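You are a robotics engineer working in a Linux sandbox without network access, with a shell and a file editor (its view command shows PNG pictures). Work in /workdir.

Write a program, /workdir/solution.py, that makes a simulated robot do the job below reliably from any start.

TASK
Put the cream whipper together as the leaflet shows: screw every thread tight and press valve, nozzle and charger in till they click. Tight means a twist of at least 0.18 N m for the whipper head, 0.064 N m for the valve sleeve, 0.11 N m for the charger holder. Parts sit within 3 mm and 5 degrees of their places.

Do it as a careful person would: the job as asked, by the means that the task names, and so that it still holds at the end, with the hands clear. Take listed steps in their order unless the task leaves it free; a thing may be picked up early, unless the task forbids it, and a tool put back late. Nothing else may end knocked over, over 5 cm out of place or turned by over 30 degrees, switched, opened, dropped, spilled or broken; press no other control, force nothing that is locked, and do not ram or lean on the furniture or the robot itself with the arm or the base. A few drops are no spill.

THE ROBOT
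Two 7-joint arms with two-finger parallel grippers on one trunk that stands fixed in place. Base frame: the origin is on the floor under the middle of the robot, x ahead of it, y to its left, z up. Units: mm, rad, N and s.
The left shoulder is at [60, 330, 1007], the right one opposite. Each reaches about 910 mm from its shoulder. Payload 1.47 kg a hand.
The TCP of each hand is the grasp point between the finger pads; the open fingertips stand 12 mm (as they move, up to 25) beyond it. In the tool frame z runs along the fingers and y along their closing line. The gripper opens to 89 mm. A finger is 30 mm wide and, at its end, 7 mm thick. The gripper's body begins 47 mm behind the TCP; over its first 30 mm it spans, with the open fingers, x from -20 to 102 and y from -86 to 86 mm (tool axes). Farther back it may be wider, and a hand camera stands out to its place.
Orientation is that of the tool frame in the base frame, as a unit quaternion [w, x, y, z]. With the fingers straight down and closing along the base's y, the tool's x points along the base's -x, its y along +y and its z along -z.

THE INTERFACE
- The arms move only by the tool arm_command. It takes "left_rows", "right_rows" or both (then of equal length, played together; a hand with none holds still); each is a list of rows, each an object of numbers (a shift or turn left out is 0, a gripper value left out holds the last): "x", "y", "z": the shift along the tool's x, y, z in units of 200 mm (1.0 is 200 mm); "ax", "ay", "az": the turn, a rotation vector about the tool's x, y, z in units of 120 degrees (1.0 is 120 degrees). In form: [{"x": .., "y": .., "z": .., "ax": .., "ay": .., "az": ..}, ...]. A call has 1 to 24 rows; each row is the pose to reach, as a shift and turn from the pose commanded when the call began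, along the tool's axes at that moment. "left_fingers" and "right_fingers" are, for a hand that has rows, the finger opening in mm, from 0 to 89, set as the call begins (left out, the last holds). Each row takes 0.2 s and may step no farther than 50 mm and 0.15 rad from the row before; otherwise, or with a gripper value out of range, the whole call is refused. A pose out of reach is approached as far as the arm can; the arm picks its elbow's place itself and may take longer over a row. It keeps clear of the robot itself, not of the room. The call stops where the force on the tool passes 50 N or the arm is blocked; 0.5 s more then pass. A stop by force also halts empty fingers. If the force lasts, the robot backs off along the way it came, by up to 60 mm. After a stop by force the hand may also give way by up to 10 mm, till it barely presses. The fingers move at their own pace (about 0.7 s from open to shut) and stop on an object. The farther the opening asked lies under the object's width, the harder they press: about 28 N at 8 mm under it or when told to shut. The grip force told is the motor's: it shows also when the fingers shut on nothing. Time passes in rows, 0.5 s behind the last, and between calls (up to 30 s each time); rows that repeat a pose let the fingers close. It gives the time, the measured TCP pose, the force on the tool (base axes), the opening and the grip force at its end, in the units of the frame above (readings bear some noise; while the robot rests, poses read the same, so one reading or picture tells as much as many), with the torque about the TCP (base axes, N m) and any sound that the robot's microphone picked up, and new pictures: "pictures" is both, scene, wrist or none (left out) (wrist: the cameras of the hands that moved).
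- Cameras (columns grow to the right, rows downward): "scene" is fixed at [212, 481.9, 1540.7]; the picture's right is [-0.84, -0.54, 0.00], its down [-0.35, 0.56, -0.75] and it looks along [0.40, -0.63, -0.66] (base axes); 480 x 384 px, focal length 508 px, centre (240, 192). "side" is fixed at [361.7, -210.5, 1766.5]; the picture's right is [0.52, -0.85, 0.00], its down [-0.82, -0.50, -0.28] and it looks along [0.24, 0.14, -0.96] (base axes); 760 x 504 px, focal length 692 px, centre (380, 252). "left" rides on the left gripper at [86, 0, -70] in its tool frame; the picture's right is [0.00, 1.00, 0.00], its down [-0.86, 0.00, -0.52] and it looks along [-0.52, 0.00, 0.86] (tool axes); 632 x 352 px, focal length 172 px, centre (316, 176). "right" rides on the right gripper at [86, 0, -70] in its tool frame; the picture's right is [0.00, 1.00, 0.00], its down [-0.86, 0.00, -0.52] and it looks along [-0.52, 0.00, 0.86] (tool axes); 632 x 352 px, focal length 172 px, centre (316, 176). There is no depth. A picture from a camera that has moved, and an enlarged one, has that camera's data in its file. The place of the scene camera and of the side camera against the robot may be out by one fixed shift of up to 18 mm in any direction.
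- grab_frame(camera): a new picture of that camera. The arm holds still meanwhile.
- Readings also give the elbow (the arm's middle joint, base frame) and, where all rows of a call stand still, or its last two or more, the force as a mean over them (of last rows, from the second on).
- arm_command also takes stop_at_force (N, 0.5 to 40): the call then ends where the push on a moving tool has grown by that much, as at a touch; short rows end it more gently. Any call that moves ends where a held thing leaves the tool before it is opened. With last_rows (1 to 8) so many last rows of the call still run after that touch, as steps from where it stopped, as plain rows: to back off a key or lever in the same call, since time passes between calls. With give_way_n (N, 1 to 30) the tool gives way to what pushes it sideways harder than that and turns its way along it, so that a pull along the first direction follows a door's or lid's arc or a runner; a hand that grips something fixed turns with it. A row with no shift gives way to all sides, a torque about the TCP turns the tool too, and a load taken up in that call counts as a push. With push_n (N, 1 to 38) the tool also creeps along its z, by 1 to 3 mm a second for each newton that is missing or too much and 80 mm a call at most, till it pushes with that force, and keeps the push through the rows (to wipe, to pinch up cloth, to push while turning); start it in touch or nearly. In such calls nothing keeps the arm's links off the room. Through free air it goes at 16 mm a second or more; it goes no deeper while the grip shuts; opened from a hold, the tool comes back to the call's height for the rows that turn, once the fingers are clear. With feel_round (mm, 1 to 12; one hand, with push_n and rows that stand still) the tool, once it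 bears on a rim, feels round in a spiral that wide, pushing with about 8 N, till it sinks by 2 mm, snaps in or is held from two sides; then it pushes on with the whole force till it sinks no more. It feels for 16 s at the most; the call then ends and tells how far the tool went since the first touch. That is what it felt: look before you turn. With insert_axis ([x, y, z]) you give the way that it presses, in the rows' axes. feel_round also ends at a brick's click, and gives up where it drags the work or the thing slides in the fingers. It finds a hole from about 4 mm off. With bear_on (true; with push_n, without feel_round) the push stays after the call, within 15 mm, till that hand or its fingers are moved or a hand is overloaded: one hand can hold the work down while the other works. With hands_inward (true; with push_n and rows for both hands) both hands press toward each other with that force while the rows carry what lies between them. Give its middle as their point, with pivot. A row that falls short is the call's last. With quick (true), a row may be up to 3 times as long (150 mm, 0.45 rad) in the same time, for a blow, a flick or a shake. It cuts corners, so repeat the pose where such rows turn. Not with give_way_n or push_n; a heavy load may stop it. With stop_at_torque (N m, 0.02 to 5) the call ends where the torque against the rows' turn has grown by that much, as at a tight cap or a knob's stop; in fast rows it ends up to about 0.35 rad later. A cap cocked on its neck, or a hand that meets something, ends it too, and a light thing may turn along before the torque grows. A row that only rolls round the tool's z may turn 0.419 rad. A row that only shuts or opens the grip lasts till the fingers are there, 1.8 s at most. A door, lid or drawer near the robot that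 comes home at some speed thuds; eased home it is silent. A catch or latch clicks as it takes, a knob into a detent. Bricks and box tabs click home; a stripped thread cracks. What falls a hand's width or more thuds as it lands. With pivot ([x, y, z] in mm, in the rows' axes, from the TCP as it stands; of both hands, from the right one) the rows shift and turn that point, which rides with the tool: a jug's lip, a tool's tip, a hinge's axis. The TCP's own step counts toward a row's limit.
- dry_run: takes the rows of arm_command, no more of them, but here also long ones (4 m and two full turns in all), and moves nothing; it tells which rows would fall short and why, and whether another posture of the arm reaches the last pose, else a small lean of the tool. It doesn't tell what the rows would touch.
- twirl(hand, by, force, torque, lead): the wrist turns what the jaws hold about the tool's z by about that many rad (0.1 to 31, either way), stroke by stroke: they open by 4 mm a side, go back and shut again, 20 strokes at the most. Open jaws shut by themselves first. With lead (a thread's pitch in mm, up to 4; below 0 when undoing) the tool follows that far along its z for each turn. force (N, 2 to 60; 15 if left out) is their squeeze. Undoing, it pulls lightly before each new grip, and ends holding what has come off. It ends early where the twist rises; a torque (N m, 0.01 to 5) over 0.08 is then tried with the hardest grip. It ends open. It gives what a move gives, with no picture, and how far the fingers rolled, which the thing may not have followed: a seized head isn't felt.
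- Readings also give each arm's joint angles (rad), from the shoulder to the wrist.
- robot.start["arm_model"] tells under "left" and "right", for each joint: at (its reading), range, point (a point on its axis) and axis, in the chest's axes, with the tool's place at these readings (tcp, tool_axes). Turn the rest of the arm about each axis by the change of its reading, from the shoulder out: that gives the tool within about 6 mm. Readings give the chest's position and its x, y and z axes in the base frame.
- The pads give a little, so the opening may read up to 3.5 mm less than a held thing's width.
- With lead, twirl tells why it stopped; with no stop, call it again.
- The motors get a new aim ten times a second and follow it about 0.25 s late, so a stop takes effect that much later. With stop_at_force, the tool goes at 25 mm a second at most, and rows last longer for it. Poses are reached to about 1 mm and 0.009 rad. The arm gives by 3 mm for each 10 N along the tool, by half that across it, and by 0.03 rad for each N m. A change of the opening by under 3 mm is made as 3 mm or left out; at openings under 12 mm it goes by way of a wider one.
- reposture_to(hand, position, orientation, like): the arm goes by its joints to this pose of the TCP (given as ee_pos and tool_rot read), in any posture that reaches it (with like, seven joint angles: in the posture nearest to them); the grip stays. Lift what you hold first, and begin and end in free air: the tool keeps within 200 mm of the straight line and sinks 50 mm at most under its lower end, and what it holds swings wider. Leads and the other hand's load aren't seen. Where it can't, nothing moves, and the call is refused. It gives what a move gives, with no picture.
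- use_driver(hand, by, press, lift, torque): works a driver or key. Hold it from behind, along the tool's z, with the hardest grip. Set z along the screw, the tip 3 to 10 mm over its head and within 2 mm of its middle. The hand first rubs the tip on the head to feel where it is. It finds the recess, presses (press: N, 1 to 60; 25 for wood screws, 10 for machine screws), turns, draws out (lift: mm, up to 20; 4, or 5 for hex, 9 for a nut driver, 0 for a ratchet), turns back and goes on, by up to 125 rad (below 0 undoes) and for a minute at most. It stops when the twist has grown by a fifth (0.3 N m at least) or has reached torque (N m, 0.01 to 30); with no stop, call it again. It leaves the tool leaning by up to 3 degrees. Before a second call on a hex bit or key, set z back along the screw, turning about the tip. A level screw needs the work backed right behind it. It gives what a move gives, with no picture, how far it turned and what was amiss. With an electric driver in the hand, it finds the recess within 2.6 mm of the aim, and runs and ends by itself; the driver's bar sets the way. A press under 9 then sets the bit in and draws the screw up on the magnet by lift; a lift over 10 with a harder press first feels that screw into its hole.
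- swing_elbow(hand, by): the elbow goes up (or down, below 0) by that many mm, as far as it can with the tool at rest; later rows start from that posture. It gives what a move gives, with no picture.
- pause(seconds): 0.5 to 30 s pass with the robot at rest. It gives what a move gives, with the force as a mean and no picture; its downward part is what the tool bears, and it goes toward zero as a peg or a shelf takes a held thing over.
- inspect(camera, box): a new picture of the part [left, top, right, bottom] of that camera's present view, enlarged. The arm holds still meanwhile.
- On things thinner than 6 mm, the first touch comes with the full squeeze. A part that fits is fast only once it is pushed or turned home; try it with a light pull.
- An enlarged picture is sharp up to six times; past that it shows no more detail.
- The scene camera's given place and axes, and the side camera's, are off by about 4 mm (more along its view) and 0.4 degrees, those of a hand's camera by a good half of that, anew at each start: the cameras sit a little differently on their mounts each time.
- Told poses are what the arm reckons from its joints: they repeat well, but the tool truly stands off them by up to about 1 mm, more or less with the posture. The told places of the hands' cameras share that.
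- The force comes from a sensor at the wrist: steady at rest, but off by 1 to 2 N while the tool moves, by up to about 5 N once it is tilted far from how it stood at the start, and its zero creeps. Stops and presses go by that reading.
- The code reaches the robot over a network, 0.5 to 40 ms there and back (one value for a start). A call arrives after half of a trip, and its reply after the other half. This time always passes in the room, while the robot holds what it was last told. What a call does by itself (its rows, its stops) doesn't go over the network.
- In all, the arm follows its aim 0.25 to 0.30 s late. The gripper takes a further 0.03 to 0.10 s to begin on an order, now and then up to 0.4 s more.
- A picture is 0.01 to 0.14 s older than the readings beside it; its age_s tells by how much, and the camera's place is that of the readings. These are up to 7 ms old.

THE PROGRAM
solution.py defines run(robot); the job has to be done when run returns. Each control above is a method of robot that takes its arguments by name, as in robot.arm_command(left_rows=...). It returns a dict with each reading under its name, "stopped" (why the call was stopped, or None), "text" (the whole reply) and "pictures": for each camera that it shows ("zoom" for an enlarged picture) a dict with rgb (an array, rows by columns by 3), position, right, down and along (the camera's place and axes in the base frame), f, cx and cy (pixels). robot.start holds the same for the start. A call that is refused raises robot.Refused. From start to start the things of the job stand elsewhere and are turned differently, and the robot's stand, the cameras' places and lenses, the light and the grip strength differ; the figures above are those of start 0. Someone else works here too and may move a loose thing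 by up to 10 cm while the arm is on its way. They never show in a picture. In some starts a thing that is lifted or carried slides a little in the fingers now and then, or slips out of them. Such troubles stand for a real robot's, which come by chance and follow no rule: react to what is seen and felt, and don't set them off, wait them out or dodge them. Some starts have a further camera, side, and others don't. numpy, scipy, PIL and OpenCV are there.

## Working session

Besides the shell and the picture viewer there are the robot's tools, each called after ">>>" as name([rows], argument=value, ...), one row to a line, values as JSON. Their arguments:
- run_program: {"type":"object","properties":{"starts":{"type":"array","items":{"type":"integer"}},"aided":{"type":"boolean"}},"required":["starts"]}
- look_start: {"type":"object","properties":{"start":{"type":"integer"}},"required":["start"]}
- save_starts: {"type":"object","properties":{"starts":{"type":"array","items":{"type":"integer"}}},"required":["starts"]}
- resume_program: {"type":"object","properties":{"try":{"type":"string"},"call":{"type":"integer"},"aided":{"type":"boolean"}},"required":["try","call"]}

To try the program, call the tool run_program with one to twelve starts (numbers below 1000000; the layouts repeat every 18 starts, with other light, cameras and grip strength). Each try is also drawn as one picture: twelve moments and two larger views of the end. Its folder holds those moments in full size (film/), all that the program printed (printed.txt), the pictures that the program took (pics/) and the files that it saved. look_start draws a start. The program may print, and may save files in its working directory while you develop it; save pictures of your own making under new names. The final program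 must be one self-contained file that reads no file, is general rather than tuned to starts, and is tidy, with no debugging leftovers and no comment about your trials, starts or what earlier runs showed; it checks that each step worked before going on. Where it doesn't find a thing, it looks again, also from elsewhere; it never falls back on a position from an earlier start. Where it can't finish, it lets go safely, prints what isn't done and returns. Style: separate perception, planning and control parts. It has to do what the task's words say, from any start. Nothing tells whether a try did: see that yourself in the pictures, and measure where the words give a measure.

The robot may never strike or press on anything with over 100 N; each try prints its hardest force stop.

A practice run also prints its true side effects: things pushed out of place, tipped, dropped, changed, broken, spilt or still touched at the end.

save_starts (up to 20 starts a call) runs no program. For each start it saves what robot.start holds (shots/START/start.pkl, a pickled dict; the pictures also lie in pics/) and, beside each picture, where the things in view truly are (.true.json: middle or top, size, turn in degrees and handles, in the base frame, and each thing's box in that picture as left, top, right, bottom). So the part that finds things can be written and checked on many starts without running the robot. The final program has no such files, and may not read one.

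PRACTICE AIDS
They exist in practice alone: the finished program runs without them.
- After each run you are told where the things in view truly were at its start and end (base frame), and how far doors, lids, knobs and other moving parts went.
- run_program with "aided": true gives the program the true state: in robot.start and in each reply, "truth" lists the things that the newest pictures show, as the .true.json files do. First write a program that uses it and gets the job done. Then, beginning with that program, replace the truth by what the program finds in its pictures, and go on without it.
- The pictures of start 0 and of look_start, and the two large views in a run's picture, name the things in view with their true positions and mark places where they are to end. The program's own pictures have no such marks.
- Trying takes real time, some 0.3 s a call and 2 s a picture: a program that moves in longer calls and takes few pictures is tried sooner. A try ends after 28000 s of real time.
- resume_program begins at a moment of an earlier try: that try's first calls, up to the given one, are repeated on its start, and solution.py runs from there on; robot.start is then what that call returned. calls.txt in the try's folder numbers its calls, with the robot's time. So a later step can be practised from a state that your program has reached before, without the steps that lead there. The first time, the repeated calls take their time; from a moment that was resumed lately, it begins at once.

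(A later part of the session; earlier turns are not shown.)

```bash
cd /workdir && cat src/i_handle.py
```

```text
from h_cell import *
# ---8<---
# ============================================================================ planning: laying the parts out

Relay = namedtuple('Relay', 'part arm purpose grasp rest')
FAIR_COST = 1.8


def is_on_whipper(cell, part):
    """Whether the part whose turn it is stands on its seat."""
    return part is cell.loose()[0] and cell.is_on_seat(part, cell.poses[part])


def is_placed(cell):
    """Whether the bottle stands where the whipper is to be built; once begun, it stays where it is."""
    return len(cell.fitted) > 1 or np.linalg.norm(cell.poses[BOTTLE].p - cell.site.place) < SITE_TOLERANCE


def crowds_site(cell, part):
    return clearance(cell.poses[part](part.skin), 0.0, crowding(cell.site)) < 8.0


def fitting_planner(cell, part, *without):
    """The right arm's planner, and the whipper's pose, for the time when a part's turn has come."""
    whipper = cell.poses[BOTTLE] if cell.steadying or HEAD in cell.fitted else Pose(cell.site.place, rot_z(WHIPPER_YAW))
    if HEAD not in cell.fitted:
        whipper = Pose(whipper.p, rot_z(WHIPPER_YAW))
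    built = [(earlier, whipper * SEATS[earlier].place) for earlier in PARTS[:PARTS.index(part)]]
    left = cell.left.body() if cell.steadying else cell.site.body
    obstacles = cell.obstacles(part, *cell.fitted, *without) + built + left
    return Planner(cell.right.kinematics, cell.room, obstacles), whipper


def fitting_grasp(cell, part):
    """The best grasp by which the right hand can take a part and fit it when its turn has come, or None."""
    planner, whipper = fitting_planner(cell, part, *PARTS[:PARTS.index(part)])
    pose = cell.poses[part]
    grasps = itertools.islice(planner.grasps(part, pose, 'fit', cell.failed_grasps[part]), 8)
    return next((grasp for grasp in grasps if planner.fitting_pose(load_of(part, pose, grasp), whipper)), None)


def staging_place(cell, arm, load, near, worst=10.0):
    """Where an arm can lay its load for the right hand to take; failing that, where the right hand can fetch it."""
    part, planner = load.part, cell.planner(arm, load.part)
    obstacles = cell.obstacles(part) + crowding(cell.site)
    for taker in (fitting_planner(cell, part)[0], cell.planner(cell.right, part)):
        for rest in resting_places(part, near, cell.room, cell.board, obstacles):
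            fresh = all(np.linalg.norm(rest(part.middle) - place) > 15.0 for place in cell.used_places[part])
            if fresh and planner.release(load, rest, worst) and taker.takes_easily(part, rest):
                return rest
    return None


def plan_relay(cell, part, arms, purpose='move'):
    """The best way to lay a part somewhere handier, or None."""
    pose, plans = cell.poses[part], []
    for arm in arms:
        grasps = cell.planner(arm, part).grasps(part, pose, purpose, cell.failed_grasps[part])
        for grasp in itertools.islice(grasps, 3):
            rest = staging_place(cell, arm, load_of(part, pose, grasp), pose(part.middle))
            if rest:
                plans.append(Relay(part, arm, purpose, grasp, rest))
                break
        if plans and plans[0].grasp.cost < 1.0:
            break
    return min(plans, key=lambda plan: plan.grasp.cost, default=None)


def hindering(cell, part, arms):
    """The few neighbours without which a part could be got at."""
    pose = cell.poses[part]
    gaps = {other: clearance(pose(part.skin), 0.0, [(other, cell.poses[other])])
            for other in cell.loose() if other is not part and not is_on_whipper(cell, other)}
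    near = sorted((other for other in gaps if gaps[other] < 24.0), key=gaps.get)
    for count, arm in itertools.product(range(1, len(near) + 1), arms):
        if next(cell.planner(arm, part, *near[:count]).grasps(part, pose, 'move'), None):
            return near[:count][::-1]
    return []


def next_relay(cell, parts, arms):
    """The relay that is due so that the parts can be fitted, if any, and the parts that can't be got at."""
    stuck = []
    for part in parts:
        grasp = None if crowds_site(cell, part) and not cell.steadying else fitting_grasp(cell, part)
        if grasp is None or grasp.cost > FAIR_COST:
            plan = plan_relay(cell, part, arms)
            if plan and (grasp is None or plan.grasp.cost + 1.0 < grasp.cost):
                return plan, []
            stuck += [part] if grasp is None else []
    plans = (plan_relay(cell, other, arms) for part in stuck for other in hindering(cell, part, arms))
    return next(filter(None, plans), None), stuck


# ============================================================================ control: picking and placing

def squeeze(part):
    """The opening to ask for to hold a part, even if it turns in the fingers: the soft seal has to be squashed."""
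    return 23.5 if part is SEAL else 2 * GRIP_ZONES[part].radius - 10.0


def pick(cell, arm, part, grasp, views):
    """Take a part, after a last look from just before it, and lift it a little."""
    cell.failed_grasps[part].append(grasp.tool)
    arm.spread(grasp.opening)
    cell.travel(arm, grasp.tool * Pose([0, 0, -APPROACH]))
    before = cell.poses[part]
    confirm(cell, arm, part, views)
    pose, anchor = cell.poses[part], GRIP_ZONES[part].height * UP
    swing = rot_z(turn_vector(pose.R @ before.R.T)[2])
    tool = grasp.tool.turned(swing, before(anchor)).shifted((pose(anchor) - before(anchor)) * [1, 1, 0])
    arm.go(tool * Pose([0, 0, 8.0 - APPROACH]))
    if arm.touch(tool, 5.0, 3.0) > 2.0:
        raise Setback(f'the fingers met something on their way to the {part.name}')
    arm.grip(squeeze(part))
    if not arm.has_hold() or arm.opening > grasp.width + 3.5:
        arm.grip(grasp.opening)
        cell.doubt(part)
        raise Setback(f'the fingers did not close on the {part.name}')
    cell.failed_grasps[part].pop()
    cell.empty_places[part].clear()
    cell.attempts[part] = 0
    cell.fast.discard(part)
    arm.load = load_of(part, cell.poses.pop(part), grasp._replace(tool=arm.pose))
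    arm.go(arm.aim.shifted(lift_of(part) * UP), 8.0)


def let_go(cell, arm, opening):
    """Open the fingers and draw the hand back."""
    part, pose = arm.load.part, arm.pose * arm.load.held
    arm.load = None
    cell.note(part, pose)
    arm.grip(opening)
    arm.go(arm.aim * Pose([0, 0, -APPROACH]), 12.0)


def put_down(cell, arm, rest):
    part = arm.load.part
    cell.used_places[part].append(rest(part.middle))
    cell.examined.discard(part)
    release = cell.planner(arm).release(arm.load, rest, np.inf)
    if release is None:
        raise Setback(f'the {part.name} cannot be laid down there')
    cell.travel(arm, release.tool.shifted(lift_of(part) * UP))
    arm.touch(release.tool, 3.0, 2.0)
    let_go(cell, arm, release.opening)
    cell.note(part, rest)


def put_away(cell, arm):
    """Set the bottle upright at its site, or lay any other load where it is handy."""
    part, pose = arm.load.part, arm.pose * arm.load.held
    if part is BOTTLE:
        rests = (Pose(cell.site.place, rot_z(yaw) @ align(pose.z, UP) @ pose.R) for yaw in sorted(wrap(TURNS), key=abs))
        rest = next((rest for rest in rests if cell.planner(arm).release(arm.load, rest)), None)
    else:
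        rest = staging_place(cell, arm, arm.load, pose.p) or staging_place(cell, arm, arm.load, pose.p, np.inf)
    if rest is None:
        raise Setback(f'there is no place to lay the {part.name} down')
    put_down(cell, arm, rest)


def relay(cell, plan):
    part, arm = plan.part, plan.arm
    views = examine(cell, part, arm)
    plan = plan_relay(cell, part, [arm], plan.purpose)
    if plan:
        pick(cell, arm, part, plan.grasp, views)
        put_down(cell, arm, plan.rest)


def move_bottle(cell):
    arm, views = cell.right, examine(cell, BOTTLE, cell.right)
    grasp = next(cell.planner(arm, BOTTLE).grasps(BOTTLE, cell.poses[BOTTLE], 'move', cell.failed_grasps[BOTTLE]), None)
    if grasp is None:
        raise Setback('the bottle cannot be grasped')
    pick(cell, arm, BOTTLE, grasp, views)
    put_away(cell, arm)


def steady_bottle(cell):
    """Close the left hand round the bottle, while the right hand's camera watches that it stays where it is."""
    left, right = cell.left, cell.right
    sight_whipper(cell, examine(cell, BOTTLE, right))
    if not is_placed(cell):
        return
    place = cell.poses[BOTTLE].p
    site = site_at(place, Planner(left.kinematics, cell.room, cell.obstacles(*cell.fitted)))
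    watch = site and Planner(right.kinematics, cell.room, cell.obstacles() + site.body).viewpoint(
        place + 90.0 * UP, 70.0, heading(-np.pi / 2), (260.0, 320.0, 400.0), right.missed_goals)
    if not watch:
        cell.examined.clear()
        raise Setback('the left hand cannot get at the bottle')
    cell.travel(right, watch)
    left.spread(85.0)
    path = hold_path(site.hold)
    left.reposture(path[0])
    cell.site, cell.steadying = site, True
    try:
        left.go(path[1])
        left.go(path[2])
        view = right.look(place + 70.0 * UP, 400.0)
        if sight_whipper(cell, [view]) < 0.2 or np.linalg.norm(cell.poses[BOTTLE].p - place) > 3.0:
            raise Setback('the bottle has moved')
        if left.touch(site.hold, 3.0, 4.0) > 4.0:
            raise Setback('the left hand met something on its way to the bottle')
        left.grip(45.0)
        if abs(left.opening - 2 * BOTTLE.radius) > 4.0:
            raise Setback('the left hand did not close on the bottle')
    except Setback:
        cell.unsteady()
        raise


def lay_out(cell):
    """One step toward having the bottle at its site in the left hand, and every part where the right hand gets it."""
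    unseen = [part for part in cell.loose() if part not in cell.examined]
    if unseen:
        examine(cell, min(unseen, key=lambda part: cell.poses[part].p[1]))
        return
    lying = [part for part in cell.loose() if not is_on_whipper(cell, part)]
    if cell.site is None:
        left = Planner(cell.left.kinematics, cell.room, [(BOARD, cell.board)])
        cell.site = choose_site(left, [(part, cell.poses[part]) for part in lying])
        if cell.site is None:
            raise Setback('there is no place at which to build the whipper')
    placed, arms = is_placed(cell), [cell.right, cell.left]
    plan, stuck = next_relay(cell, [part for part in lying if placed or crowds_site(cell, part)], arms)
    cornered = placed and not plan and lying and lying[0] in stuck
    if cornered:
        plan = plan_relay(cell, lying[0], arms, 'free')
    if plan:
        relay(cell, plan)
    elif not placed:
        move_bottle(cell)
    elif cornered:
        cell.doubt(lying[0])
        raise Setback(f'the {lying[0].name} cannot be grasped')
    else:
        steady_bottle(cell)
```

```bash
cd /workdir && cat src/f_plan.py
```

```text
from e_kinematics import *
# ---8<---
# ============================================================================ planning: grasps, routes and places

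Grip = namedtuple('Grip', 'frame width offsets depths cost')
Grasp = namedtuple('Grasp', 'tool opening width cost')
Load = namedtuple('Load', 'part held width')
GripZone = namedtuple('GripZone', 'height radius depths fitting_offsets other_offsets')
GRIP_ZONES = {
    BOTTLE: GripZone(135.0, 21.0, (16.0, 12.0), (0.0,), ()),
    SEAL: GripZone(7.0, 21.0, (3.5, 2.0), (0.0,), (-6.0, 6.0)),
    HEAD: GripZone(28.0, 28.0, (20.0, 15.0, 11.0), (0.0,), (-6.0, 6.0)),
    VALVE: GripZone(16.0, 6.8, (5.3, 4.2, 3.2), (-11.5, -13.0), (0.0, -6.0, 6.0, 12.0)),
    SLEEVE: GripZone(14.0, 11.0, (9.0, 7.0, 5.0, 3.5), (-11.5, -15.0), (0.0, -6.0, 7.0, 14.0)),
    NOZZLE: GripZone(9.0, 9.0, (7.3, 5.5, 3.8), (-9.0, -12.0), (0.0, -5.0, 6.0, 12.0)),
    CHARGER: GripZone(36.0, 9.0, (7.3, 5.5, 3.8), (0.0, 6.0, -7.0, -14.0), (14.0, 21.0, -21.0)),
    HOLDER: GripZone(37.0, 13.4, (11.0, 8.0, 5.5, 3.8), (-8.0, 0.0, 7.0, -16.0, -23.0), (16.0, 24.0))}
SIDE_GRIP = np.array([[0.0, 0.0, -1.0], [0.0, 1.0, 0.0], [1.0, 0.0, 0.0]])
APPROACH = 45.0
WHIPPER_YAW = np.radians(-95.0)


def load_of(part, pose, grasp):
    """How a part will sit in the hand once the fingers have centred it and squared it."""
    held = grasp.tool.inverse() * pose
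    by_its_ends = abs(held.z[1]) > 0.7
    anchor = part.middle if by_its_ends else GRIP_ZONES[part].height * UP
    held = held.turned(align(held.z, held.z * ([0, 1, 0] if by_its_ends else [1, 0, 1])), held(anchor))
    return Load(part, held.shifted([0.0, -held(anchor)[1], 0.0]), grasp.width)


def lift_of(part):
    return 14.0 if part is BOTTLE else 24.0


def lookout(part, tool):
    """Above and behind the pose that fits a part: the camera sees both the part and its seat."""
    behind = 90.0 * tool.z if part in SLENDER else 60.0 * tool.R[:, 0]
    return tool.shifted((SEATS[part].entry + 16.0) * UP - behind * [1, 1, 0])


class Planner:
    """Plans for one arm among obstacles."""

    def __init__(self, kinematics, room, obstacles):
        self.kinematics, self.room = kinematics, room
        self.obstacles = [(room, Pose([0, 0, 0]))] + list(obstacles)

    def gap(self, tools, opening, load=None, also=()):
        """The room around the hand and its load at each of several poses."""
        hand = gripper(opening)
        points, margins = hand.skin, hand.margins
        if load:
            skin = load.held(load.part.skin[::3])
            points, margins = np.vstack([points, skin]), np.r_[margins, np.zeros(len(skin))]
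        return clearance(np.array([tool(points) for tool in tools]), margins, self.obstacles + list(also))

    def posture(self, tool, slack=6.0):
        """Joint angles that reach a pose with the arm clear of things, or None."""
        joints = self.kinematics.inverse(tool, slack)
        if joints is None:
            return None
        _, elbow, wrist, end = self.kinematics.links(joints)
        line = np.vstack([np.linspace(elbow, wrist, 8), np.linspace((elbow + wrist) / 2, end, 5)])
        return joints if clearance(line, LINK_RADIUS, self.obstacles) > 5.0 else None

    def reaches(self, tool, back=APPROACH, slack=6.0):
        """Whether the arm reaches a pose straight from some way behind it, with some slack before it is stretched."""
        near = self.posture(tool, slack)
        far = self.posture(tool * Pose([0, 0, -back]), slack) if back and near is not None else near
        return far is not None and np.abs(near - far).max() < 0.6 and abs(near[6]) < 2.85 and near[5] > 0

    # ------------------------------------------------------------------------ grasps

    @staticmethod
    def side_grips(part, pose, for_fitting):
        """Grips whose closing line crosses the part's axis."""
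        zone = GRIP_ZONES[part]
        offsets = zone.fitting_offsets if for_fitting else sorted(zone.fitting_offsets + zone.other_offsets, key=abs)
        spins = np.arange(0.0, 2 * np.pi, np.radians(7.5)) + azimuth(UP @ pose.R)
        pitches = np.arange(-180.0, 180.0, 7.5)
        if for_fitting:
            pitches = np.array([0, -5, 5, -10, 10, -15, 15, -22] if part in SLENDER else [-90, -97, -83, -105, -75, -68])
        if part not in SLENDER:
            spins, pitches = spins[::2], pitches[np.abs(pitches + 90) < (25 if part is BOTTLE else 46)]
        pitches = np.radians(pitches)
        axes = (pose.R @ np.array([rot_z(spin) for spin in spins]) @ SIDE_GRIP)[:, None] @ np.array([rot_y(p) for p in pitches])
        lean, slope = np.arccos(np.clip(-axes[..., 2, 2], -1, 1)), np.abs(np.arcsin(np.clip(axes[..., 2, 1], -1, 1)))
        skew = np.abs(wrap(2 * pitches + (0.0 if part in SLENDER else np.pi))) / 2
        steepest, depths = (50, zone.depths + (1.0, -1.5)) if on_end(part, pose) else (36, zone.depths)
        good = (lean < np.radians(steepest)) & (slope < np.radians(23))
        return [Grip(Pose(pose(zone.height * UP), R), 2 * zone.radius, offsets, depths, cost)
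                for R, cost in zip(axes[good], (2.0 * lean + 4.0 * slope + 2.0 * skew)[good])]

    @staticmethod
    def righting_grips(part, pose):
        """Slanting grips of an overturned part, by which it can be turned toward upright."""
        grips = []
        for closing, lean in itertools.product(pose(circle(1.0, 0.25)) - pose.p, np.radians(np.outer([70, 60, 50, 42], [1, -1]).ravel())):
            along = turn(lean * closing) @ unit(closing[2] * closing - UP)
            frame = Pose(pose(part.middle), np.stack([np.cross(closing, along), closing, along], 1))
            if abs(closing[2]) < 0.3 and -along @ pose.z > pose.z[2]:
                cost = 2.0 * angle_between(-along, pose.z) + 4.0 * abs(closing[2])
                grips.append(Grip(frame, 2 * part.radius, (0.0, 7.0, -7.0, 12.0, -12.0), (10.0, 5.0, 2.5, 1.0), cost))
        return grips

    @staticmethod
    def pinch_grips(part, pose, step):
        """Grips of a lying part between its ends or, with the closing line turned in steps, between two corners."""
        grips, skin, normal = [], pose(part.surface(1.5)), unit(UP - pose.z[2] * pose.z)
        for skew, lean in itertools.product(np.arange(0.0, 360.0, step), (0, 12, -12, 20, -20, 28, -28, 36, -36)):
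            closing = turn(np.radians(skew) * normal) @ pose.z
            along = turn(np.radians(lean) * closing) @ unit(closing[2] * closing - UP)
            R, reach = np.stack([np.cross(closing, along), closing, along], 1), skin @ closing
            a, b = (skin[np.abs(reach - end) < 0.3].mean(axis=0) for end in (reach.min(), reach.max()))
            aside, width, deeper = np.abs((b - a) @ R)
            offsets = [offset for offset in (0.0, -6.0, 6.0, -10.0, 10.0, -12.5, 12.5) if abs(offset) + aside / 2 < 13.0]
            if offsets and aside < 0.6 * width:
                depths = deeper / 2 + np.array([part.radius - 2.5, 3.0, 1.0])
                cost = 1.0 + 2.0 * np.radians(abs(lean)) + 4.0 * aside / width
                grips.append(Grip(Pose((a + b) / 2, R), width, offsets, depths, cost))
        return grips

    def is_open(self, grasp, part, pose, spare):
        """Whether the open hand gets to a grasp with room to spare on both sides of the fingers."""
        path = [grasp.tool * Pose([0, 0, -back]) for back in (0.0, 15.0, APPROACH)]
        return (self.gap(path, grasp.opening + 2 * spare).min() > 1.0
                and self.gap(path, grasp.opening, also=[(part, pose)]).min() > 1.0
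                and self.gap([grasp.tool.shifted(lift_of(part) * UP)], grasp.width)[0] > 1.0)

    def grasps(self, part, pose, purpose, failed=()):
        """Grasps of a part that are free and within reach, the best first; those like failed ones come later.

        The purpose is to 'fit' the part, to 'move' it or, with any hold that may do, to 'free' it from a corner.
        """
        grips, options = self.side_grips(part, pose, purpose == 'fit'), []
        if part in SLENDER and purpose != 'fit' and abs(pose.z[2]) < 0.4:
            grips += self.pinch_grips(part, pose, 15.0 if purpose == 'free' else 180.0)
        if overturned(part, pose):
            grips = [] if purpose == 'fit' else self.righting_grips(part, pose)
        for frame, width, offsets, depths, cost in grips:
            if self.reaches(frame * Pose([-offsets[0], 0.0, -18.0])):
                cost += 0.1 * abs(wrap(azimuth(frame.R[:, 0]) - azimuth(frame.p - self.kinematics.shoulder)))
                for (i, offset), (j, depth) in itertools.product(enumerate(offsets), enumerate(depths)):
                    tool = frame * Pose([-offset, 0.0, depth - finger_tip(width)])
                    doubt = sum(np.linalg.norm(tool.p - old.p) < 5.0 and np.trace(tool.R.T @ old.R) > 2.97 for old in failed)
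                    options += [(Grasp(tool, width + 2 * gap, width, cost + 0.25 * i + 0.35 * j + doubt + extra), spare)
                                for gap, spare, extra in ((6.5, 2.0, 0.0), (4.0, 1.5, 0.3), (2.5, 0.3, 1.0))]
        done = set()
        for grasp, spare in sorted(options, key=lambda option: option[0].cost):
            if grasp.tool in done or self.gap([grasp.tool], grasp.width)[0] < 1.0:
                done.add(grasp.tool)
            elif self.is_open(grasp, part, pose, spare) and self.reaches(grasp.tool):
                done.add(grasp.tool)
                yield grasp

    def takes_easily(self, part, rest):
        """Whether a part resting there could be taken for fitting from straight above, with room to spare."""
        zone = GRIP_ZONES[part]
        bearings = [azimuth(rest.z)] if part in SLENDER else azimuth(rest.R[:, 1]) + np.array([0.0, np.pi])
        for R in map(tool_axes, bearings):
            back = [zone.fitting_offsets[0], 0.0, finger_tip(2 * zone.radius) - zone.depths[-1]]
            tool = Pose(rest(zone.height * UP) - R @ back, R)
            path = [tool * Pose([0, 0, -lift]) for lift in (8.0, APPROACH + 25.0)]
            if self.reaches(tool, APPROACH + 25.0, 25.0) and self.gap(path, 2 * zone.radius + 22.0).min() > 8.0:
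                return True
        return False

    def release(self, load, rest, worst=10.0):
        """The gentlest way to lay a load down in a resting pose, or None; its cost is about how far the load falls.

        A load that sits too far askew in the fingers is set on its edge, to settle by itself.
        """
        exact, opening, skin = rest * load.held.inverse(), min(load.width + 12.0, 89.0), load.part.skin
        if load.part in SLENDER:
            exact = exact.turned(turn(rest.z * np.arctan2(np.cross(UP, exact.z) @ rest.z, -exact.z[2])), rest.p)
        lean = turn_vector(align(exact.z, -UP))
        for limit, penalty in ((1.25 if load.part is HEAD else 0.8, 0.0), (0.4, 11.0), (0.0, 11.0)):
            tool = exact.turned(turn(max(np.linalg.norm(lean) - limit, 0.0) * unit(lean)), rest(load.part.middle))
            tool = tool.shifted((rest(skin)[:, 2].min() - (tool * load.held)(skin)[:, 2].min()) * UP)
            heights = [height for height in (0.7, 3.0, 6.0, 10.0, 14.0, 19.0) if height + penalty <= worst]
            for height in heights if heights and self.reaches(tool) else ():
                raised = tool.shifted(height * UP)
                if min(self.gap([raised], width)[0] for width in (load.width, opening + 4.0)) > 1.2:
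                    return Grasp(raised, opening, load.width, height + penalty)
        return None

    def fitting_pose(self, load, whipper):
        """The tool's pose that holds its load at its seat, or None."""
        part, held = load.part, load.held
        upright = align(held.z, UP)
        if part is HEAD:
            bearing = azimuth(upright[:, 1]) + np.pi / 2 + WHIPPER_YAW + 0.15 - azimuth(upright @ held.R[:, 0])
        else:
            bearing = azimuth(-whipper.R[:, 0]) if part in SLENDER else 0.7
        for turned in np.radians([0.0, -12.0, 12.0, -25.0, 25.0, -40.0, 40.0]):
            R = rot_z(bearing + turned - np.pi / 2 - azimuth(upright[:, 1])) @ upright
            tool = Pose(whipper(SEATS[part].place.p) - R @ held.p, R)
            lowest = tool.shifted((SEATS[part].entry if part is SEAL else 0.0) * UP)
            watch = lookout(part, tool)
            if (self.reaches(tool, 0.0) and self.reaches(watch, 0.0) and self.gap([watch], load.width, load)[0] > 10.0
                    and min(self.gap([lowest], load.width + extra)[0] for extra in (0.0, 12.0)) > 0.5):
                return tool
        return None

    # ------------------------------------------------------------------------ looking

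    def viewpoint(self, target, size, aside, distances, shunned):
        """A pose from which the camera sees a thing of some size from above and somewhat aside, or None."""
        radial = azimuth(target - self.kinematics.shoulder)
        tries = itertools.product(distances, (1.0, 0.5), (0.15, 0.5, -0.15), (0.3, 0.65, 0.0), (0.0, 0.9, -0.9))
        for distance, share, short, lean, twist in tries:
            ray = unit(UP + share * aside - short * heading(radial))
            R = tool_axes(radial + twist, lean)
            tool = Pose(target + distance * ray - R @ CAMERA_MOUNT.p, R)
            seen = (tool * CAMERA_MOUNT).local(target)
            sight = target + np.arange(size + 20.0, distance, 15.0)[:, None] * ray
            if (-0.7 < seen[1] / seen[2] < -0.05 and abs(seen[0] / seen[2]) < 0.9 and self.reaches(tool, 0.0)
                    and all(np.linalg.norm(tool.p - pose.p) > 70.0 for pose in shunned)
                    and clearance(sight, 12.0, self.obstacles) > 0
                    and all(self.gap([tool], opening)[0] > 15.0 for opening in (89.0, 45.0, 0.0))):
                return tool
        return None

    # ------------------------------------------------------------------------ routes

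    def stance(self, tool, joints):
        """A pose as place, lean and bearing; the bearing counts on from where the wrist can turn."""
        lean = turn_vector(align(-UP, tool.z))
        usual = azimuth(tool.p - self.kinematics.shoulder) - joints[6] * self.kinematics.signs[6]
        return np.r_[tool.p, lean, usual + wrap(azimuth(turn(-lean) @ tool.R[:, 0]) - usual)]

    @staticmethod
    def leg(start, end, step):
        """The poses between two stances."""
        span = end - start
        count = int(np.ceil(max(np.linalg.norm(span[:3]) / step, (np.linalg.norm(span[3:6]) + abs(span[6])) / 0.14, 1)))
        stances = start + np.arange(1, count + 1)[:, None] / count * span
        return [Pose(s[:3], turn(s[3:6]) @ tool_axes(s[6])) for s in stances]

    def waypoints(self, start, goal):
        """Stances through which a route may lead."""
        low, high = sorted((start[2], goal[2]))
        across = np.arange(min(start[1], goal[1]) - 110.0, max(start[1], goal[1]) + 130.0, 70.0)
        places = [start[:2], goal[:2], *itertools.product(self.room.front + np.arange(-40.0, 290.0, 40.0), across)]
        heights = np.unique(np.round([low, low + 28.0, low + 75.0, high + 20.0, max(high + 70.0, 1070.0)]))
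        turns = np.unique(np.round([start[3:], goal[3:], np.r_[0, 0, 0, goal[6]], np.r_[0, 0, 0, start[6]]], 2), axis=0)
        return np.array([np.r_[place, height, axes] for place in places for height in heights for axes in turns])

    def route(self, tool, joints, goal, opening, load=None):
        """Legs, as pairs of stances, from a pose to a goal; a load is kept low and over the table. None if no way."""
        final = self.kinematics.inverse(goal)
        if final is None or self.gap([goal], opening, load)[0] < -2.0:
            return None
        nodes = np.array([self.stance(tool, joints), self.stance(goal, final)])
        ends, end_margins = nodes[:, :3], np.minimum(self.gap([tool, goal], opening, load) - 0.7, 9.0)

        def are_clear(poses):
            near_end = np.linalg.norm(np.array([pose.p for pose in poses])[:, None] - ends, axis=-1) < 70.0
            return self.gap(poses, opening, load) > np.where(near_end, end_margins, 9.0).min(axis=1)

        def is_free(a, b):
            poses = self.leg(a, b, 14.0)
            if not (are_clear(poses[::-4]).all() and are_clear(poses).all()):
                return False
            postures = [self.posture(pose, 1.0) for pose in poses[::-2]]
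            return all(q is not None and q[5] > 0 for q in postures) and np.all(np.abs(np.diff(postures, axis=0)) < 0.9)

        if (not load or abs(goal.p[2] - tool.p[2]) < 30.0) and is_free(*nodes):
            return [nodes]
        nodes = np.vstack([nodes, self.waypoints(*nodes)])
        span = nodes[:, None].astype(np.float32) - nodes[None].astype(np.float32)
        cost = np.linalg.norm(span[..., :3], axis=-1) + 70.0 * np.linalg.norm(span[..., 3:], axis=-1)
        risk = 1 + (nodes[:, 2] - nodes[:, 2].min()) / 50.0 + 6.0 * ramp(self.room.inset(nodes), 50.0, 0.0)
        careful = load and shortest_way(nodes, cost * (risk[:, None] + risk[None]) / 2 + 60.0, is_free)
        return careful or shortest_way(nodes, cost + 60.0, is_free)


def shortest_way(nodes, cost, is_free):
    """The cheapest chain of free legs from the first node to the second; legs are checked only when they count."""
    usable, queue, reached = {1: True}, [(cost[0, 1], 0.0, 0, None)], {}
    for _ in range(6000):
        if not queue:
            break
        _, spent, node, parent = heapq.heappop(queue)
        if node in reached:
            continue
        if parent is not None:
            if node not in usable:
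                usable[node] = is_free(nodes[node], nodes[node])
            if not (usable[node] and is_free(nodes[parent], nodes[node])):
                continue
        reached[node] = parent
        if node == 1:
            legs = []
            while reached[node] is not None:
                legs.insert(0, nodes[[reached[node], node]])
                node = reached[node]
            return legs
        for other in [1, *np.argsort(cost[node] + 1.3 * cost[:, 1])]:
            if other not in reached and usable.get(other, True):
                total = spent + cost[node, other]
                heapq.heappush(queue, (total + (other != 1) * 1.3 * cost[other, 1], total, other, node))
    return None


Site = namedtuple('Site', 'place hold body')
HOLD_APPROACH = 75.0
SITE_TOLERANCE = 10.0


def hold_pose(place, bearing):
    """The left hand round the bottle's waist, leaning down, with its camera underneath."""
    R = tool_axes(bearing, np.radians(68.0), np.pi)
    return Pose(np.r_[place[:2], TABLE + 89.0] - 13.0 * R[:, 2], R)


def hold_path(hold):
    """From free air down to the hold."""
    far = hold * Pose([0, 0, -190.0])
    return [far.shifted(80.0 * UP), far, hold * Pose([0, 0, -HOLD_APPROACH]), hold]


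def site_at(place, left):
    """The best way for the left arm's planner to steady a bottle at a place, or None."""
    radial = azimuth(place - left.kinematics.shoulder)
    for turned in np.radians([12.0, 18.0, -12.0, 24.0, -18.0]):
        path = hold_path(hold_pose(place, radial + turned))
        postures = [left.posture(tool, 8.0) for tool in path]
        if (all(q is not None and q[5] < 0 for q in postures) and np.ptp([q[6] for q in postures]) < 1.0
                and left.gap(path, 85.0).min() > 2.0):
            body = arm_body(left.kinematics, postures[-1], path[-1], 62.0, ARM_BERTH + 12.0)
            return Site(np.r_[place[:2], TABLE], path[-1], body)
    return None


def crowding(site):
    """The room that the bottle, the hand that steadies it and the hand that works on it take up."""
    column = Shape('column', Lathe('steel', [(0, 52), (140, 52)]))
    return site.body[:1] + [(gripper(85.0), site.hold * Pose([0, 0, -HOLD_APPROACH])), (column, Pose(site.place))]


def choose_site(left, parts):
    """Where to build the whipper: well inside the table and the left arm's reach, to the right, in the way of few parts."""
    room, options = left.room, []
    for inset, y in itertools.product(np.arange(85.0, 170.0, 15.0), np.arange(-440.0, -150.0, 15.0)):
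        site = site_at(np.array([room.front + inset, y, TABLE]), left)
        if site:
            gaps = np.array([clearance(pose(part.skin), 0.0, crowding(site)) for part, pose in parts])
            cost = 2.0 * np.sum(gaps < 8.0) + np.sum(1 - np.clip(gaps, 0, 30) / 30) + abs(inset - 125.0) / 30.0 + y / 120.0
            options.append((cost, site))
    return next((site for _, site in sorted(options, key=lambda option: option[0])
                 if all(site_at(site.place + shift, left) for shift in SITE_TOLERANCE * circle(1.0, 1.0))), None)


def resting_places(part, near, room, board, obstacles):
    """Free level resting poses for a part, on the table or the board, the nearest first."""
    grid = level_grid((room.front + 150.0, room.left - 420.0), (130.0, 400.0), 20.0, TABLE).reshape(-1, 3)
    options = []
    for yaw in np.radians([0.0, 45.0, 90.0, -45.0, -90.0, 135.0]):
        R = align(UP, heading(yaw)) if part in SLENDER else rot_z(yaw - np.pi / 2)
        rest = Pose(part.radius * UP - R @ part.middle if part in SLENDER else 0 * UP, R)
        skins = grid[:, None] + rest(part.surface(12.0))
        beyond_board = np.max(np.abs(board.local(skins)[..., :2]) - BOARD.solids[0].half[:2], axis=-1)
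        on_board, inset = beyond_board.max(axis=1) < -12.0, room.inset(skins).min(axis=1)
        gap = clearance(skins + (10.0 * on_board[:, None, None] + 14.0) * UP, 0.0, obstacles)
        apart = clearance(skins, 0.0, [(shape, pose) for shape, pose in obstacles if shape in PARTS])
        good = (on_board | (beyond_board.min(axis=1) > 15.0)) & (inset > 28.0) & (gap > 13.0) & (apart > 26.0)
        risk = np.linalg.norm(grid - near, axis=1) + 200.0 * ramp(inset, 80.0, 25.0) + 60.0 * on_board + 10.0 * abs(yaw)
        options += [(risk[i], rest.shifted(grid[i] + 10.0 * on_board[i] * UP)) for i in np.flatnonzero(good)]
    return [rest for _, rest in sorted(options, key=lambda option: option[0])]
```

```bash
cd /workdir && cat src/e_kinematics.py src/g_arm.py; cat ng.py; cat dev.py
```

```text
from d_find import *
# ---8<---
# ============================================================================ planning: arms and obstacles

class Kinematics:
    """One arm's geometry, taken from the robot's arm model."""

    def __init__(self, model, chest):
        self.limits = np.array(model['range'])
        frame, points, axes = Pose(chest.p, chest.R), [], []
        for point, axis, reading in zip(np.array(model['point']), unit(model['axis']), model['at']):
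            points.append(frame(point))
            axes.append(frame.R @ axis)
            frame = frame * Pose([0, 0, 0]).turned(turn(-reading * axis), point)
        self.points, self.axes = np.array(points), np.array(axes)
        self.tool = frame * Pose(model['tcp'], np.array(model['tool_axes']).T)
        self.signs = np.sign(self.axes.sum(axis=1))
        self.shoulder = self.points[1]
        self.upper = (self.points[3] - self.points[1])[[0, 2]]
        self.fore = (self.points[5] - self.points[3])[[0, 2]]
        self.offset, _, self.length = (self.tool.p - self.points[5]) * [-1, 1, 1]

    def links(self, joints):
        """The places of the shoulder, the elbow, the wrist and the forearm's end, which bulges out beside the wrist."""
        R, points = np.eye(3), [self.points[0]]
        for axis, angle, link in zip(self.axes[:5], joints, np.diff(self.points, axis=0)):
            R = R @ turn(angle * axis)
            points.append(points[-1] + R @ link)
        return points[1::2] + [points[-1] - 50.0 * self.signs[0] * R @ self.axes[5]]

    def forward(self, joints):
        """The tool's pose in a posture."""
        tool = self.tool
        for point, axis, angle in list(zip(self.points, self.axes, joints))[::-1]:
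            tool = tool.turned(turn(angle * axis), point)
        return tool

    def _chain(self, pose, spin):
        """Joints for given angles of the last joint, with the elbow straight above the arm."""
        across = np.outer(np.cos(spin), -pose.R[:, 0]) + np.outer(np.sin(spin), pose.R[:, 1])
        wrist = pose.p - self.length * pose.z + self.offset * across - self.shoulder
        a, b = np.linalg.norm(self.upper), np.linalg.norm(self.fore)
        span = np.linalg.norm(wrist, axis=1)
        slope = np.arctan2(np.hypot(wrist[:, 0], wrist[:, 1]), wrist[:, 2])
        rise = np.arccos(np.clip((a * a + span ** 2 - b * b) / (2 * a * span), -1, 1))
        drop = np.arccos(np.clip((b * b + span ** 2 - a * a) / (2 * b * span), -1, 1))
        q1 = np.arctan2(wrist[:, 1], wrist[:, 0])
        q2 = slope - rise - np.arctan2(*self.upper)
        pitch = slope + drop - np.arctan2(*self.fore)
        along = np.stack([np.sin(pitch) * np.cos(q1), np.sin(pitch) * np.sin(q1), np.cos(pitch)], 1)
        side = np.stack([-np.sin(q1), np.cos(q1), 0 * q1], 1)
        hinge = -np.outer(np.cos(spin), pose.R[:, 1]) - np.outer(np.sin(spin), pose.R[:, 0])
        below = np.stack([np.cos(pitch) * np.cos(q1), np.cos(pitch) * np.sin(q1), -np.sin(pitch)], 1)
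        q5 = np.arctan2(-np.sum(hinge * below, 1), np.sum(hinge * side, 1))
        q6 = np.arctan2(-np.sum(along * across, 1), along @ pose.z)
        joints = np.stack([q1, q2, 0 * q1, pitch - q2, q5, q6, wrap(spin)], 1) * self.signs
        return joints, np.sum(hinge * along, 1), a + b - span

    def inverse(self, pose, slack=4.0, margin=0.04):
        """The elbow-up posture with the least twisted wrist that reaches the pose, or None."""
        spin = np.linspace(-np.pi, np.pi, 49)
        _, miss, _ = self._chain(pose, spin)
        i = np.flatnonzero(miss[:-1] * miss[1:] <= 0)
        if not len(i):
            return None
        roots = spin[i] + (spin[1] - spin[0]) * miss[i] / (miss[i] - miss[i + 1] + 1e-12)
        joints, _, spare = self._chain(pose, roots)
        good = (spare > slack) & (np.abs(joints[:, 5]) > 0.25) & (np.abs(joints[:, 4]) < 2.0)
        good &= np.all((joints > self.limits[:, 0] + margin) & (joints < self.limits[:, 1] - margin), 1)
        return joints[good][np.argmin(np.abs(joints[good, 4]))] if good.any() else None


class Gripper(Shape):
    """The hand at one opening, with the points and margins by which it is kept clear of things."""

    def __init__(self, opening):
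        half, tip = opening / 2, finger_tip(opening)
        knuckle = [np.interp(opening, (0, 20, 40, 89), ends) for ends in ((44, 54, 62, 79), (-45, -51, -56, -78))]
        pieces = [(Block('black', (-22, -54, -90), (22, 54, -47)), 14.0, 3.0),
                  (Block('black', (-38, -53, -160), (38, 53, -90)), 20.0, 4.0),
                  (Block('black', (-58, -15, -125), (-30, 15, -80)), 15.0, 3.0),
                  (Block('black', (60, -22, -104), (110, 22, -67)), 12.0, 2.0),
                  (rod('white', (0, 0, -160), (0, 0, -270), 46.0), 25.0, 6.0)]
        for side in (1, -1):
            pieces += [(Block('black', (-15, side * half, tip - 40), (15, side * (half + 7.5), tip)), 5.0, 0.0),
                       (Block('black', (-8, side * (half + 7), tip - 45), (8, side * (half + 13), tip - 9)), 7.0, 0.0),
                       (rod('black', (0, side * (half + 9), tip - 44), (0, side * knuckle[0], knuckle[1]), 9.0), 9.0, 1.0)]
        super().__init__('gripper', *(solid for solid, _, _ in pieces))
        skins = [solid.surface(spacing) for solid, spacing, _ in pieces]
        self.skin = np.vstack(skins)
        self.margins = np.concatenate([np.full(len(skin), piece[2]) for skin, piece in zip(skins, pieces)])

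    def distance(self, points):
        """As an obstacle, the hand is given a berth."""
        return super().distance(points) - 4.0


@functools.lru_cache(maxsize=None)
def _gripper(opening):
    return Gripper(opening)


def gripper(opening):
    return _gripper(round(min(opening, 89.0)))


LINK_RADIUS = 52.0
ARM_BERTH = 102.0


def arm_body(kinematics, joints, tool, opening, berth=ARM_BERTH):
    """An arm as an obstacle, with the berth that the robot wants round its links."""
    line = kinematics.links(joints)[:3]
    rods = [rod('white', a - 40.0 * unit(b - a), b + 40.0 * unit(b - a), berth) for a, b in zip(line, line[1:])]
    return [(gripper(opening), tool), (Shape('arm', *rods), Pose([0, 0, 0]))]


class Room:
    """The table, the scale and the leaflet along its back and whatever stands to its left, as one obstacle."""

    hub, span = np.zeros(3), np.inf

    def __init__(self, front, left, scale, leaflet):
        self.front, self.left, self.scale, self.leaflet = front, left, scale, leaflet
        self.table = Shape('table', Block('wood', (front, -1000, TABLE - 60), (1200, left, TABLE)))
        self.beside = Block('white', (front + 70, left + 85, 0), (2000, 2000, 2500))

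    def back_row(self, points):
        """The distance from the scale, the sloping leaflet and what stands to its right, a little farther back."""
        depth, across, height = np.moveaxis(self.leaflet.local(points) + [4.0, 0.0, -8.0], -1, 0)
        wedge = np.maximum(np.maximum(-depth, 0.5 * height - 0.866 * depth), across - LEAFLET_HALF_WIDTH - 4.0)
        recess = np.minimum(62.0 - depth, -across - LEAFLET_HALF_WIDTH - 6.0)
        return np.minimum(SCALE.distance(self.scale.local(points)), np.maximum(wedge, recess))

    def inset(self, points):
        """How far points lie inside the table's free top, seen from above."""
        low = points[..., :3] * [1, 1, 0] + (TABLE + 14.0) * UP
        return np.min([low[..., 0] - self.front, self.left - low[..., 1], self.back_row(low)], axis=0)

    def may_hold(self, points):
        return self.inset(points) > -12.0

    def distance(self, points):
        return np.minimum(np.minimum(self.table.distance(points), self.beside.distance(points)), self.back_row(points))


def clearance(points, margins, obstacles):
    """The least room between points (last axes) and obstacles, a list of (shape, pose); 30 mm at the most."""
    flat, margins = points.reshape(-1, 3), np.broadcast_to(margins, points.shape[:-1]).ravel()
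    room, squares, reach = np.full(len(flat), 30.0), np.einsum('ij,ij->i', flat, flat), margins.max() + 30.0
    for shape, pose in obstacles:
        hub = pose(shape.hub)
        near = np.flatnonzero(squares - flat @ (2 * hub) < (shape.span + reach) ** 2 - hub @ hub)
        if len(near):
            room[near] = np.minimum(room[near], shape.distance(pose.local(flat[near])) - margins[near])
    return room.reshape(points.shape[:-1]).min(axis=-1)
from f_plan import *
# ---8<---
# ============================================================================ control: one arm

class Setback(Exception):
    """A step went wrong in a way that a fresh look and another try may mend."""


class Arm:
    """Moves one arm to absolute poses and takes pictures with its hand camera."""

    def __init__(self, robot, side, readings):
        self.robot, self.side, self.readings = robot, side, readings
        chest = Pose(readings['chest position'], np.array(readings['chest axes']).T)
        self.kinematics = Kinematics(readings['arm_model'][side], chest)
        self.mount, self.wood = CAMERA_MOUNT, None
        self.aim, self.load = self.pose, None
        self.sounds, self.missed_goals = [], []

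    def reading(self, name):
        return np.array(self.readings[f'{self.side}_{name}'], float)

    @property
    def pose(self):
        return Pose(self.reading('ee_pos'), Rotation.from_quat(np.roll(self.reading('tool_rot'), -1)).as_matrix())

    @property
    def opening(self):
        return float(self.reading('grip_width'))

    @property
    def joints(self):
        return self.reading('joint angles')

    def has_hold(self):
        """Whether the fingers press on something; their force dips for a moment when a load slides."""
        if self.reading('grip_force') <= 1.0:
            self.call('pause', seconds=0.8)
        return self.reading('grip_force') > 1.0 and self.opening > 5.0

    def body(self):
        return arm_body(self.kinematics, self.joints, self.pose, self.opening)

    def call(self, name, **arguments):
        try:
            reply = getattr(self.robot, name)(**arguments)
        except self.robot.Refused as reason:
            raise Setback(f'{name} was refused: {reason}') from None
        self.readings.update(reply)
        self.sounds += re.findall('[a-z]+', str(reply.get('heard') or ''))
        return reply

    # ------------------------------------------------------------------------ moving

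    def follow(self, poses, fingers=None, **options):
        """Play poses as the rows of one call."""
        start, rows = self.aim, []
        for pose in poses:
            step = start.inverse() * pose
            values = np.r_[step.p / 200.0, turn_vector(step.R) / np.radians(120.0)]
            rows.append(dict(zip(('x', 'y', 'z', 'ax', 'ay', 'az'), values.tolist())))
        options[f'{self.side}_rows'] = rows
        if fingers is not None:
            options[f'{self.side}_fingers'] = float(np.clip(fingers, 0.0, 89.0))
        reply = self.call('arm_command', **options)
        self.aim = poses[-1]
        strayed = np.linalg.norm(self.aim.p - self.pose.p) > 1.8 + 0.4 * np.linalg.norm(self.reading('force'))
        if "on the row's line" in str(reply['stopped']):
            way = unit(self.aim.p - start.p)
            self.aim = Pose(start.p + (self.pose.p - start.p) @ way * way, self.aim.R)
        elif reply['stopped'] or 'push_n' in options or strayed:
            self.aim = self.pose
        elif len(poses) > 2:
            self.aim = self.aim.shifted(0.25 * (self.pose.p - self.aim.p))
        return reply

    def play(self, poses, fingers=None, **options):
        """Play any number of poses, until a stop; a load that has only slid in the fingers is carried on."""
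        alarms = 0
        while True:
            batch = poses[:24]
            reply, done = self.follow(batch, fingers, **options), len(batch)
            if 'left the tool' in str(reply['stopped']) and (not self.load or self.has_hold()) and alarms < 5:
                gaps = [np.linalg.norm(pose.p - self.aim.p) + 150.0 * np.linalg.norm(pose.R - self.aim.R) for pose in batch]
                done, alarms = int(np.argmin(gaps)), alarms + 1
            elif reply['stopped'] or done == len(poses):
                return reply
            poses = poses[done:]

    def move(self, goal, step=25.0, fingers=None, **options):
        """Go straight to a pose."""
        start, twist = self.aim, turn_vector(goal.R @ self.aim.R.T)
        count = int(np.ceil(max(np.linalg.norm(goal.p - start.p) / step, np.linalg.norm(twist) / 0.14, 1.0)))
        shares = np.arange(1, count + 1) / count
        return self.play([Pose(start.p + k * (goal.p - start.p), turn(k * twist) @ start.R) for k in shares],
                         fingers, **options)

    def go(self, goal, step=25.0, fingers=None):
        """Go straight to a pose through free air."""
        self.expect_free(self.move(goal, step, fingers))

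    def expect_free(self, reply):
        if reply['stopped']:
            raise Setback(reply['stopped'].split(';')[0])
        if self.load and not self.has_hold():
            raise Setback(f'the {self.load.part.name} has slipped out of the fingers')

    def touch(self, goal, force=4.0, step=2.0):
        """Creep toward a pose until something is felt; gives the distance that is left."""
        reply = self.move(goal, step, stop_at_force=force)
        if reply['stopped'] and 'as much as was asked' not in reply['stopped']:
            self.expect_free(reply)
        return float(np.linalg.norm(goal.p - self.aim.p))

    def reposture(self, goal):
        """Go to a pose by the joints, ending with the elbow up."""
        joints = self.kinematics.inverse(goal)
        if joints is None:
            raise Setback('a pose is out of reach')
        reply = self.call('reposture_to', hand=self.side, position=goal.p.tolist(), like=joints.tolist(),
                          orientation=np.roll(Rotation.from_matrix(goal.R).as_quat(), 1).tolist())
        self.aim = self.pose if reply['stopped'] else goal
        self.expect_free(reply)

    def grip(self, opening):
        return self.follow([self.aim], opening)

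    def spread(self, opening):
        """Set the empty fingers; small changes go by way of a wider opening."""
        if 0.6 < abs(self.opening - opening) < 3.5:
            self.grip(opening + 7.0 if opening < 80.0 else opening - 7.0)
        if abs(self.opening - opening) > 0.6:
            self.grip(opening)

    def twist(self):
        """The torque that resists a clockwise turn about the vertical, as a mean of several readings."""
        return float(np.mean([self.call('pause', seconds=0.5)[f'{self.side}_ft_torque'][2] for _ in range(3)]))

    # ------------------------------------------------------------------------ looking

    def picture(self, box):
        return self.call('inspect', camera=self.side, box=[float(edge) for edge in box])['pictures']['zoom']

    def view(self, picture):
        return View(picture, self.pose.p, self.opening, self.mount, self.wood)

    def look(self, point, field=260.0):
        """An enlarged picture centred on a point, about field mm wide there."""
        q = (self.pose * self.mount).local(point)
        half = FRAME_SIZE / np.clip(FRAME_SIZE[0] * np.linalg.norm(q) / (FOCAL_LENGTH * field), 1.0, 6.0) / 2
        centre = np.clip(FRAME_SIZE / 2 + FOCAL_LENGTH * q[:2] / max(q[2], 1.0), half, FRAME_SIZE - half)
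        return self.view(self.picture(np.r_[centre - half, centre + half]))

    def panorama(self):
        """The upper middle of the camera's view, joined from nine enlarged pictures."""
        size = FRAME_SIZE / 4.4
        corners = [np.array([FRAME_SIZE[0] / 2 + (i - 1.5) * size[0], j * size[1]]) for j in range(3) for i in range(3)]
        whole = self.picture(np.r_[0, 0, FRAME_SIZE])
        return self.view(stitch(whole, [self.picture(np.r_[corner, corner + size]) for corner in corners]))

    def calibrate(self):
        """Learn the camera's colour cast from the table ahead and its place from the open fingers."""
        self.spread(89.0)
        self.mount, self.wood = CAMERA_MOUNT, None
        self.wood = self.view(self.picture(np.r_[0, 0, FRAME_SIZE])).wood
        views = [self.look(self.pose([0.0, side * 44.5, 5.0]), 112.0) for side in (1, -1)]
        self.mount, share = calibrate_mount(views)
        return share > 0.6
from dev import *
from j_job import *
import time
def show(c,part):
    c.steadying=False
    for purpose in ('move','free'):
        t=time.time(); p=plan_relay(c,part,[c.right,c.left],purpose)
        print(part.name,c.poses[part].p,purpose,p and (p.arm.side,'cost %.1f'%p.grasp.cost,'w%.1f'%p.grasp.width,p.grasp.opening,'lean %.0f'%np.degrees(angle_between(p.grasp.tool.z,-UP)),p.grasp.tool.local(c.poses[part](part.middle)),p.rest.p),'%.0fs'%(time.time()-t))
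if __name__=='__main__':
  r='055_start91'
  c=cell_at(r,402); f=[f for f in rec(r)['fits'] if f[2]==[405,410]][0]; c.poses[VALVE]=Pose(*f[3])
  s=recognise(c,VALVE,[rview(r,n) for n in (412,415)],60.); print(s.pose(VALVE.middle),s.pose.z,s.support); c.poses[VALVE]=s.pose; show(c,VALVE)
  c=cell_at(r,423); c.poses[VALVE]=c.seat(VALVE); print(recognise(c,VALVE,[rview(r,n) for n in (426,428)],60.))
import pickle,json,glob,numpy as np,cv2
def load(s): return pickle.load(open(f'/workdir/shots/{s}/start.pkl','rb'))
def truth(s):
    T={}
    for f in glob.glob(f'/workdir/shots/{s}/pics/*.true.json'):
        for t in json.load(open(f))['things']: T[t['name']]=t
    return T
def proj(p,X):
    d=np.asarray(X,float)-np.asarray(p['position'])
    z=d@np.asarray(p['along'])
    return np.stack([p['cx']+p['f']*(d@np.asarray(p['right']))/z,p['cy']+p['f']*(d@np.asarray(p['down']))/z],-1)
def ortho(p,z=780,xr=(350,1000),yr=(-500,600),res=2):
    xs=np.arange(xr[1],xr[0],-res);ys=np.arange(yr[1],yr[0],-res)
    X=np.stack(np.broadcast_arrays(xs[:,None],ys[None],z),-1)
    uv=proj(p,X).astype(np.float32)-0.5
    return cv2.remap(p['rgb'],uv[...,0],uv[...,1],cv2.INTER_LINEAR)
def grid(ims,n):
    h=max(i.shape[0] for i in ims);w=max(i.shape[1] for i in ims)
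    ims=[np.pad(i,((0,h-i.shape[0]),(0,w-i.shape[1]),(0,0))) for i in ims]
    while len(ims)%n: ims.append(np.zeros_like(ims[0]))
    return np.vstack([np.hstack(ims[i:i+n]) for i in range(0,len(ims),n)])
def save(name,rgb): cv2.imwrite(f'/workdir/view/{name}.png',np.ascontiguousarray(rgb[:,:,::-1]))
def pic(path):
    p=json.load(open(path.replace('.png','.json')))
    p={k:(np.array(v) if isinstance(v,list) else v) for k,v in p.items()}
    p['rgb']=cv2.imread(path)[:,:,::-1].copy();return p
def plane(p,o,ex,ey,xr,yr,res,step=10,lab=True):
    xs=np.arange(xr[0],xr[1],res);ys=np.arange(yr[0],yr[1],res)
    X=np.asarray(o,float)+xs[None,:,None]*np.asarray(ex)+ys[:,None,None]*np.asarray(ey)
    uv=proj(p,X).astype(np.float32)-0.5
    im=cv2.remap(p['rgb'],uv[...,0],uv[...,1],cv2.INTER_CUBIC)
    im=(255*(im/255.)**0.6).astype(np.uint8);ov=im.copy()
    for x in np.arange(np.ceil(xr[0]/step)*step,xr[1],step):
        u=int(round((x-xr[0])/res));cv2.line(ov,(u,0),(u,im.shape[0]),(0,255,255),1)
        if lab:cv2.putText(im,'%g'%x,(u+1,10),0,0.33,(255,255,0),1)
    for y in np.arange(np.ceil(yr[0]/step)*step,yr[1],step):
        v=int(round((y-yr[0])/res));cv2.line(ov,(0,v),(im.shape[1],v),(0,255,255),1)
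        if lab:cv2.putText(im,'%g'%y,(0,v-1),0,0.33,(255,255,0),1)
    return cv2.addWeighted(im,0.75,ov,0.25,0)
def pk(f): return pickle.load(open(f,'rb'))
def data(s): return pk(f'/workdir/runs/00{6 if s<9 else 7}_start{s}/data.pkl')
def mk(p,mount=None,wood=None):
    from c_fit import View,CAMERA_MOUNT
    return View(p,p['tcp'][0],p.get('w',88.8),mount or CAMERA_MOUNT,wood)
def mosaic(D,h,mount=None):
    from c_fit import stitch
    return mk(stitch(D[h+'_full'],D[h+'_tiles']),mount)
def top(v,z=790,xr=(380,900),yr=(-450,480),res=1.0):
    xs=np.arange(xr[1],xr[0],-res);ys=np.arange(yr[1],yr[0],-res)
    X=np.stack(np.broadcast_arrays(xs[:,None],ys[None],z),-1)
    return cv2.remap(v.rgb,v.project(X).astype(np.float32),None,cv2.INTER_LINEAR)
import sys; sys.path.insert(0,'/workdir/src'); np.set_printoptions(precision=2,suppress=True)

def draw(v,items,centre=None,size=None,out=None,gamma=0.7):
    """items: (shape,pose[,colour])"""
    from c_fit import visible
    k=1 if size is None else out/size
    im=(255*(v.rgb/255.)**gamma).astype(np.uint8); o=np.zeros(2)
    if centre is not None:
        u=v.project(np.asarray(centre,float)); o=u-size/2
        im=cv2.warpAffine(im,np.array([[k,0,-o[0]*k],[0,k,-o[1]*k]]),(out,out),flags=cv2.INTER_CUBIC)
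    im=np.ascontiguousarray(im)
    for it in items:
        ol=it[0] if len(it)==1 else visible(it[0].outline(it[1],v.camera.p,2.0),v)
        for u in (v.project(ol.points)-o)*k: cv2.circle(im,(int(round(u[0]*4)),int(round(u[1]*4))),3,it[2] if len(it)>2 else (0,255,0),-1,cv2.LINE_AA,2)
    return im
def txt(im,t,y=11): cv2.putText(im,t,(2,y),0,0.4,(255,255,0),1,cv2.LINE_AA); return im
def over(s,D=None):
    from a_geometry import Pose
    D=D or data(s); M=pk('/workdir/mounts.pkl')
    return [mosaic(D,h,Pose(*M[s,h])) for h in('left','right')],D['truth']
def rdir(r): return glob.glob(f'/workdir/runs/{int(r):03d}_start*')[0] if str(r).isdigit() else f'/workdir/runs/{r}'
_R={}
def rec(r):
    if r not in _R: _R[r]=pk(rdir(r)+'/dev.pkl')
    return _R[r]
def rview(r,n):
    from c_fit import View,Pose
    e=[v for v in rec(r)['views'] if v['n']==n][-1]
    rgb=cv2.imdecode(e['rgb'],1) if e['rgb'] is not None else cv2.imread(sorted(glob.glob(rdir(r)+'/pics/*_zoom.png'),key=lambda f:int(f.split('/')[-1].split('_')[0]))[e['k']])[:,:,::-1].copy()
    v=View(dict(e['meta'],rgb=rgb),e['tcp'],e['opening'],Pose(*e['mount']),e['wood']); v.e=e; v.n=n; return v
def cell_at(r,n):
    """Cell rebuilt from a saved state"""
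    import shim,h_cell
    st=rec(r)['states']; n=max(k for k in st if k<=n); d=st[n]
    class R: start=d['readings']
    c=h_cell.Cell(R); shim.undump(c,d); c.T=d['T']; shim.S.log=sys.stdout; return c
def film(r,ks,n=3,f=0.5):
    fs=sorted(glob.glob(rdir(r)+'/film/*.png')); save('a',grid([cv2.resize(cv2.imread(fs[k])[:,:,::-1],None,fx=f,fy=f,interpolation=cv2.INTER_AREA) for k in ks],n))
```

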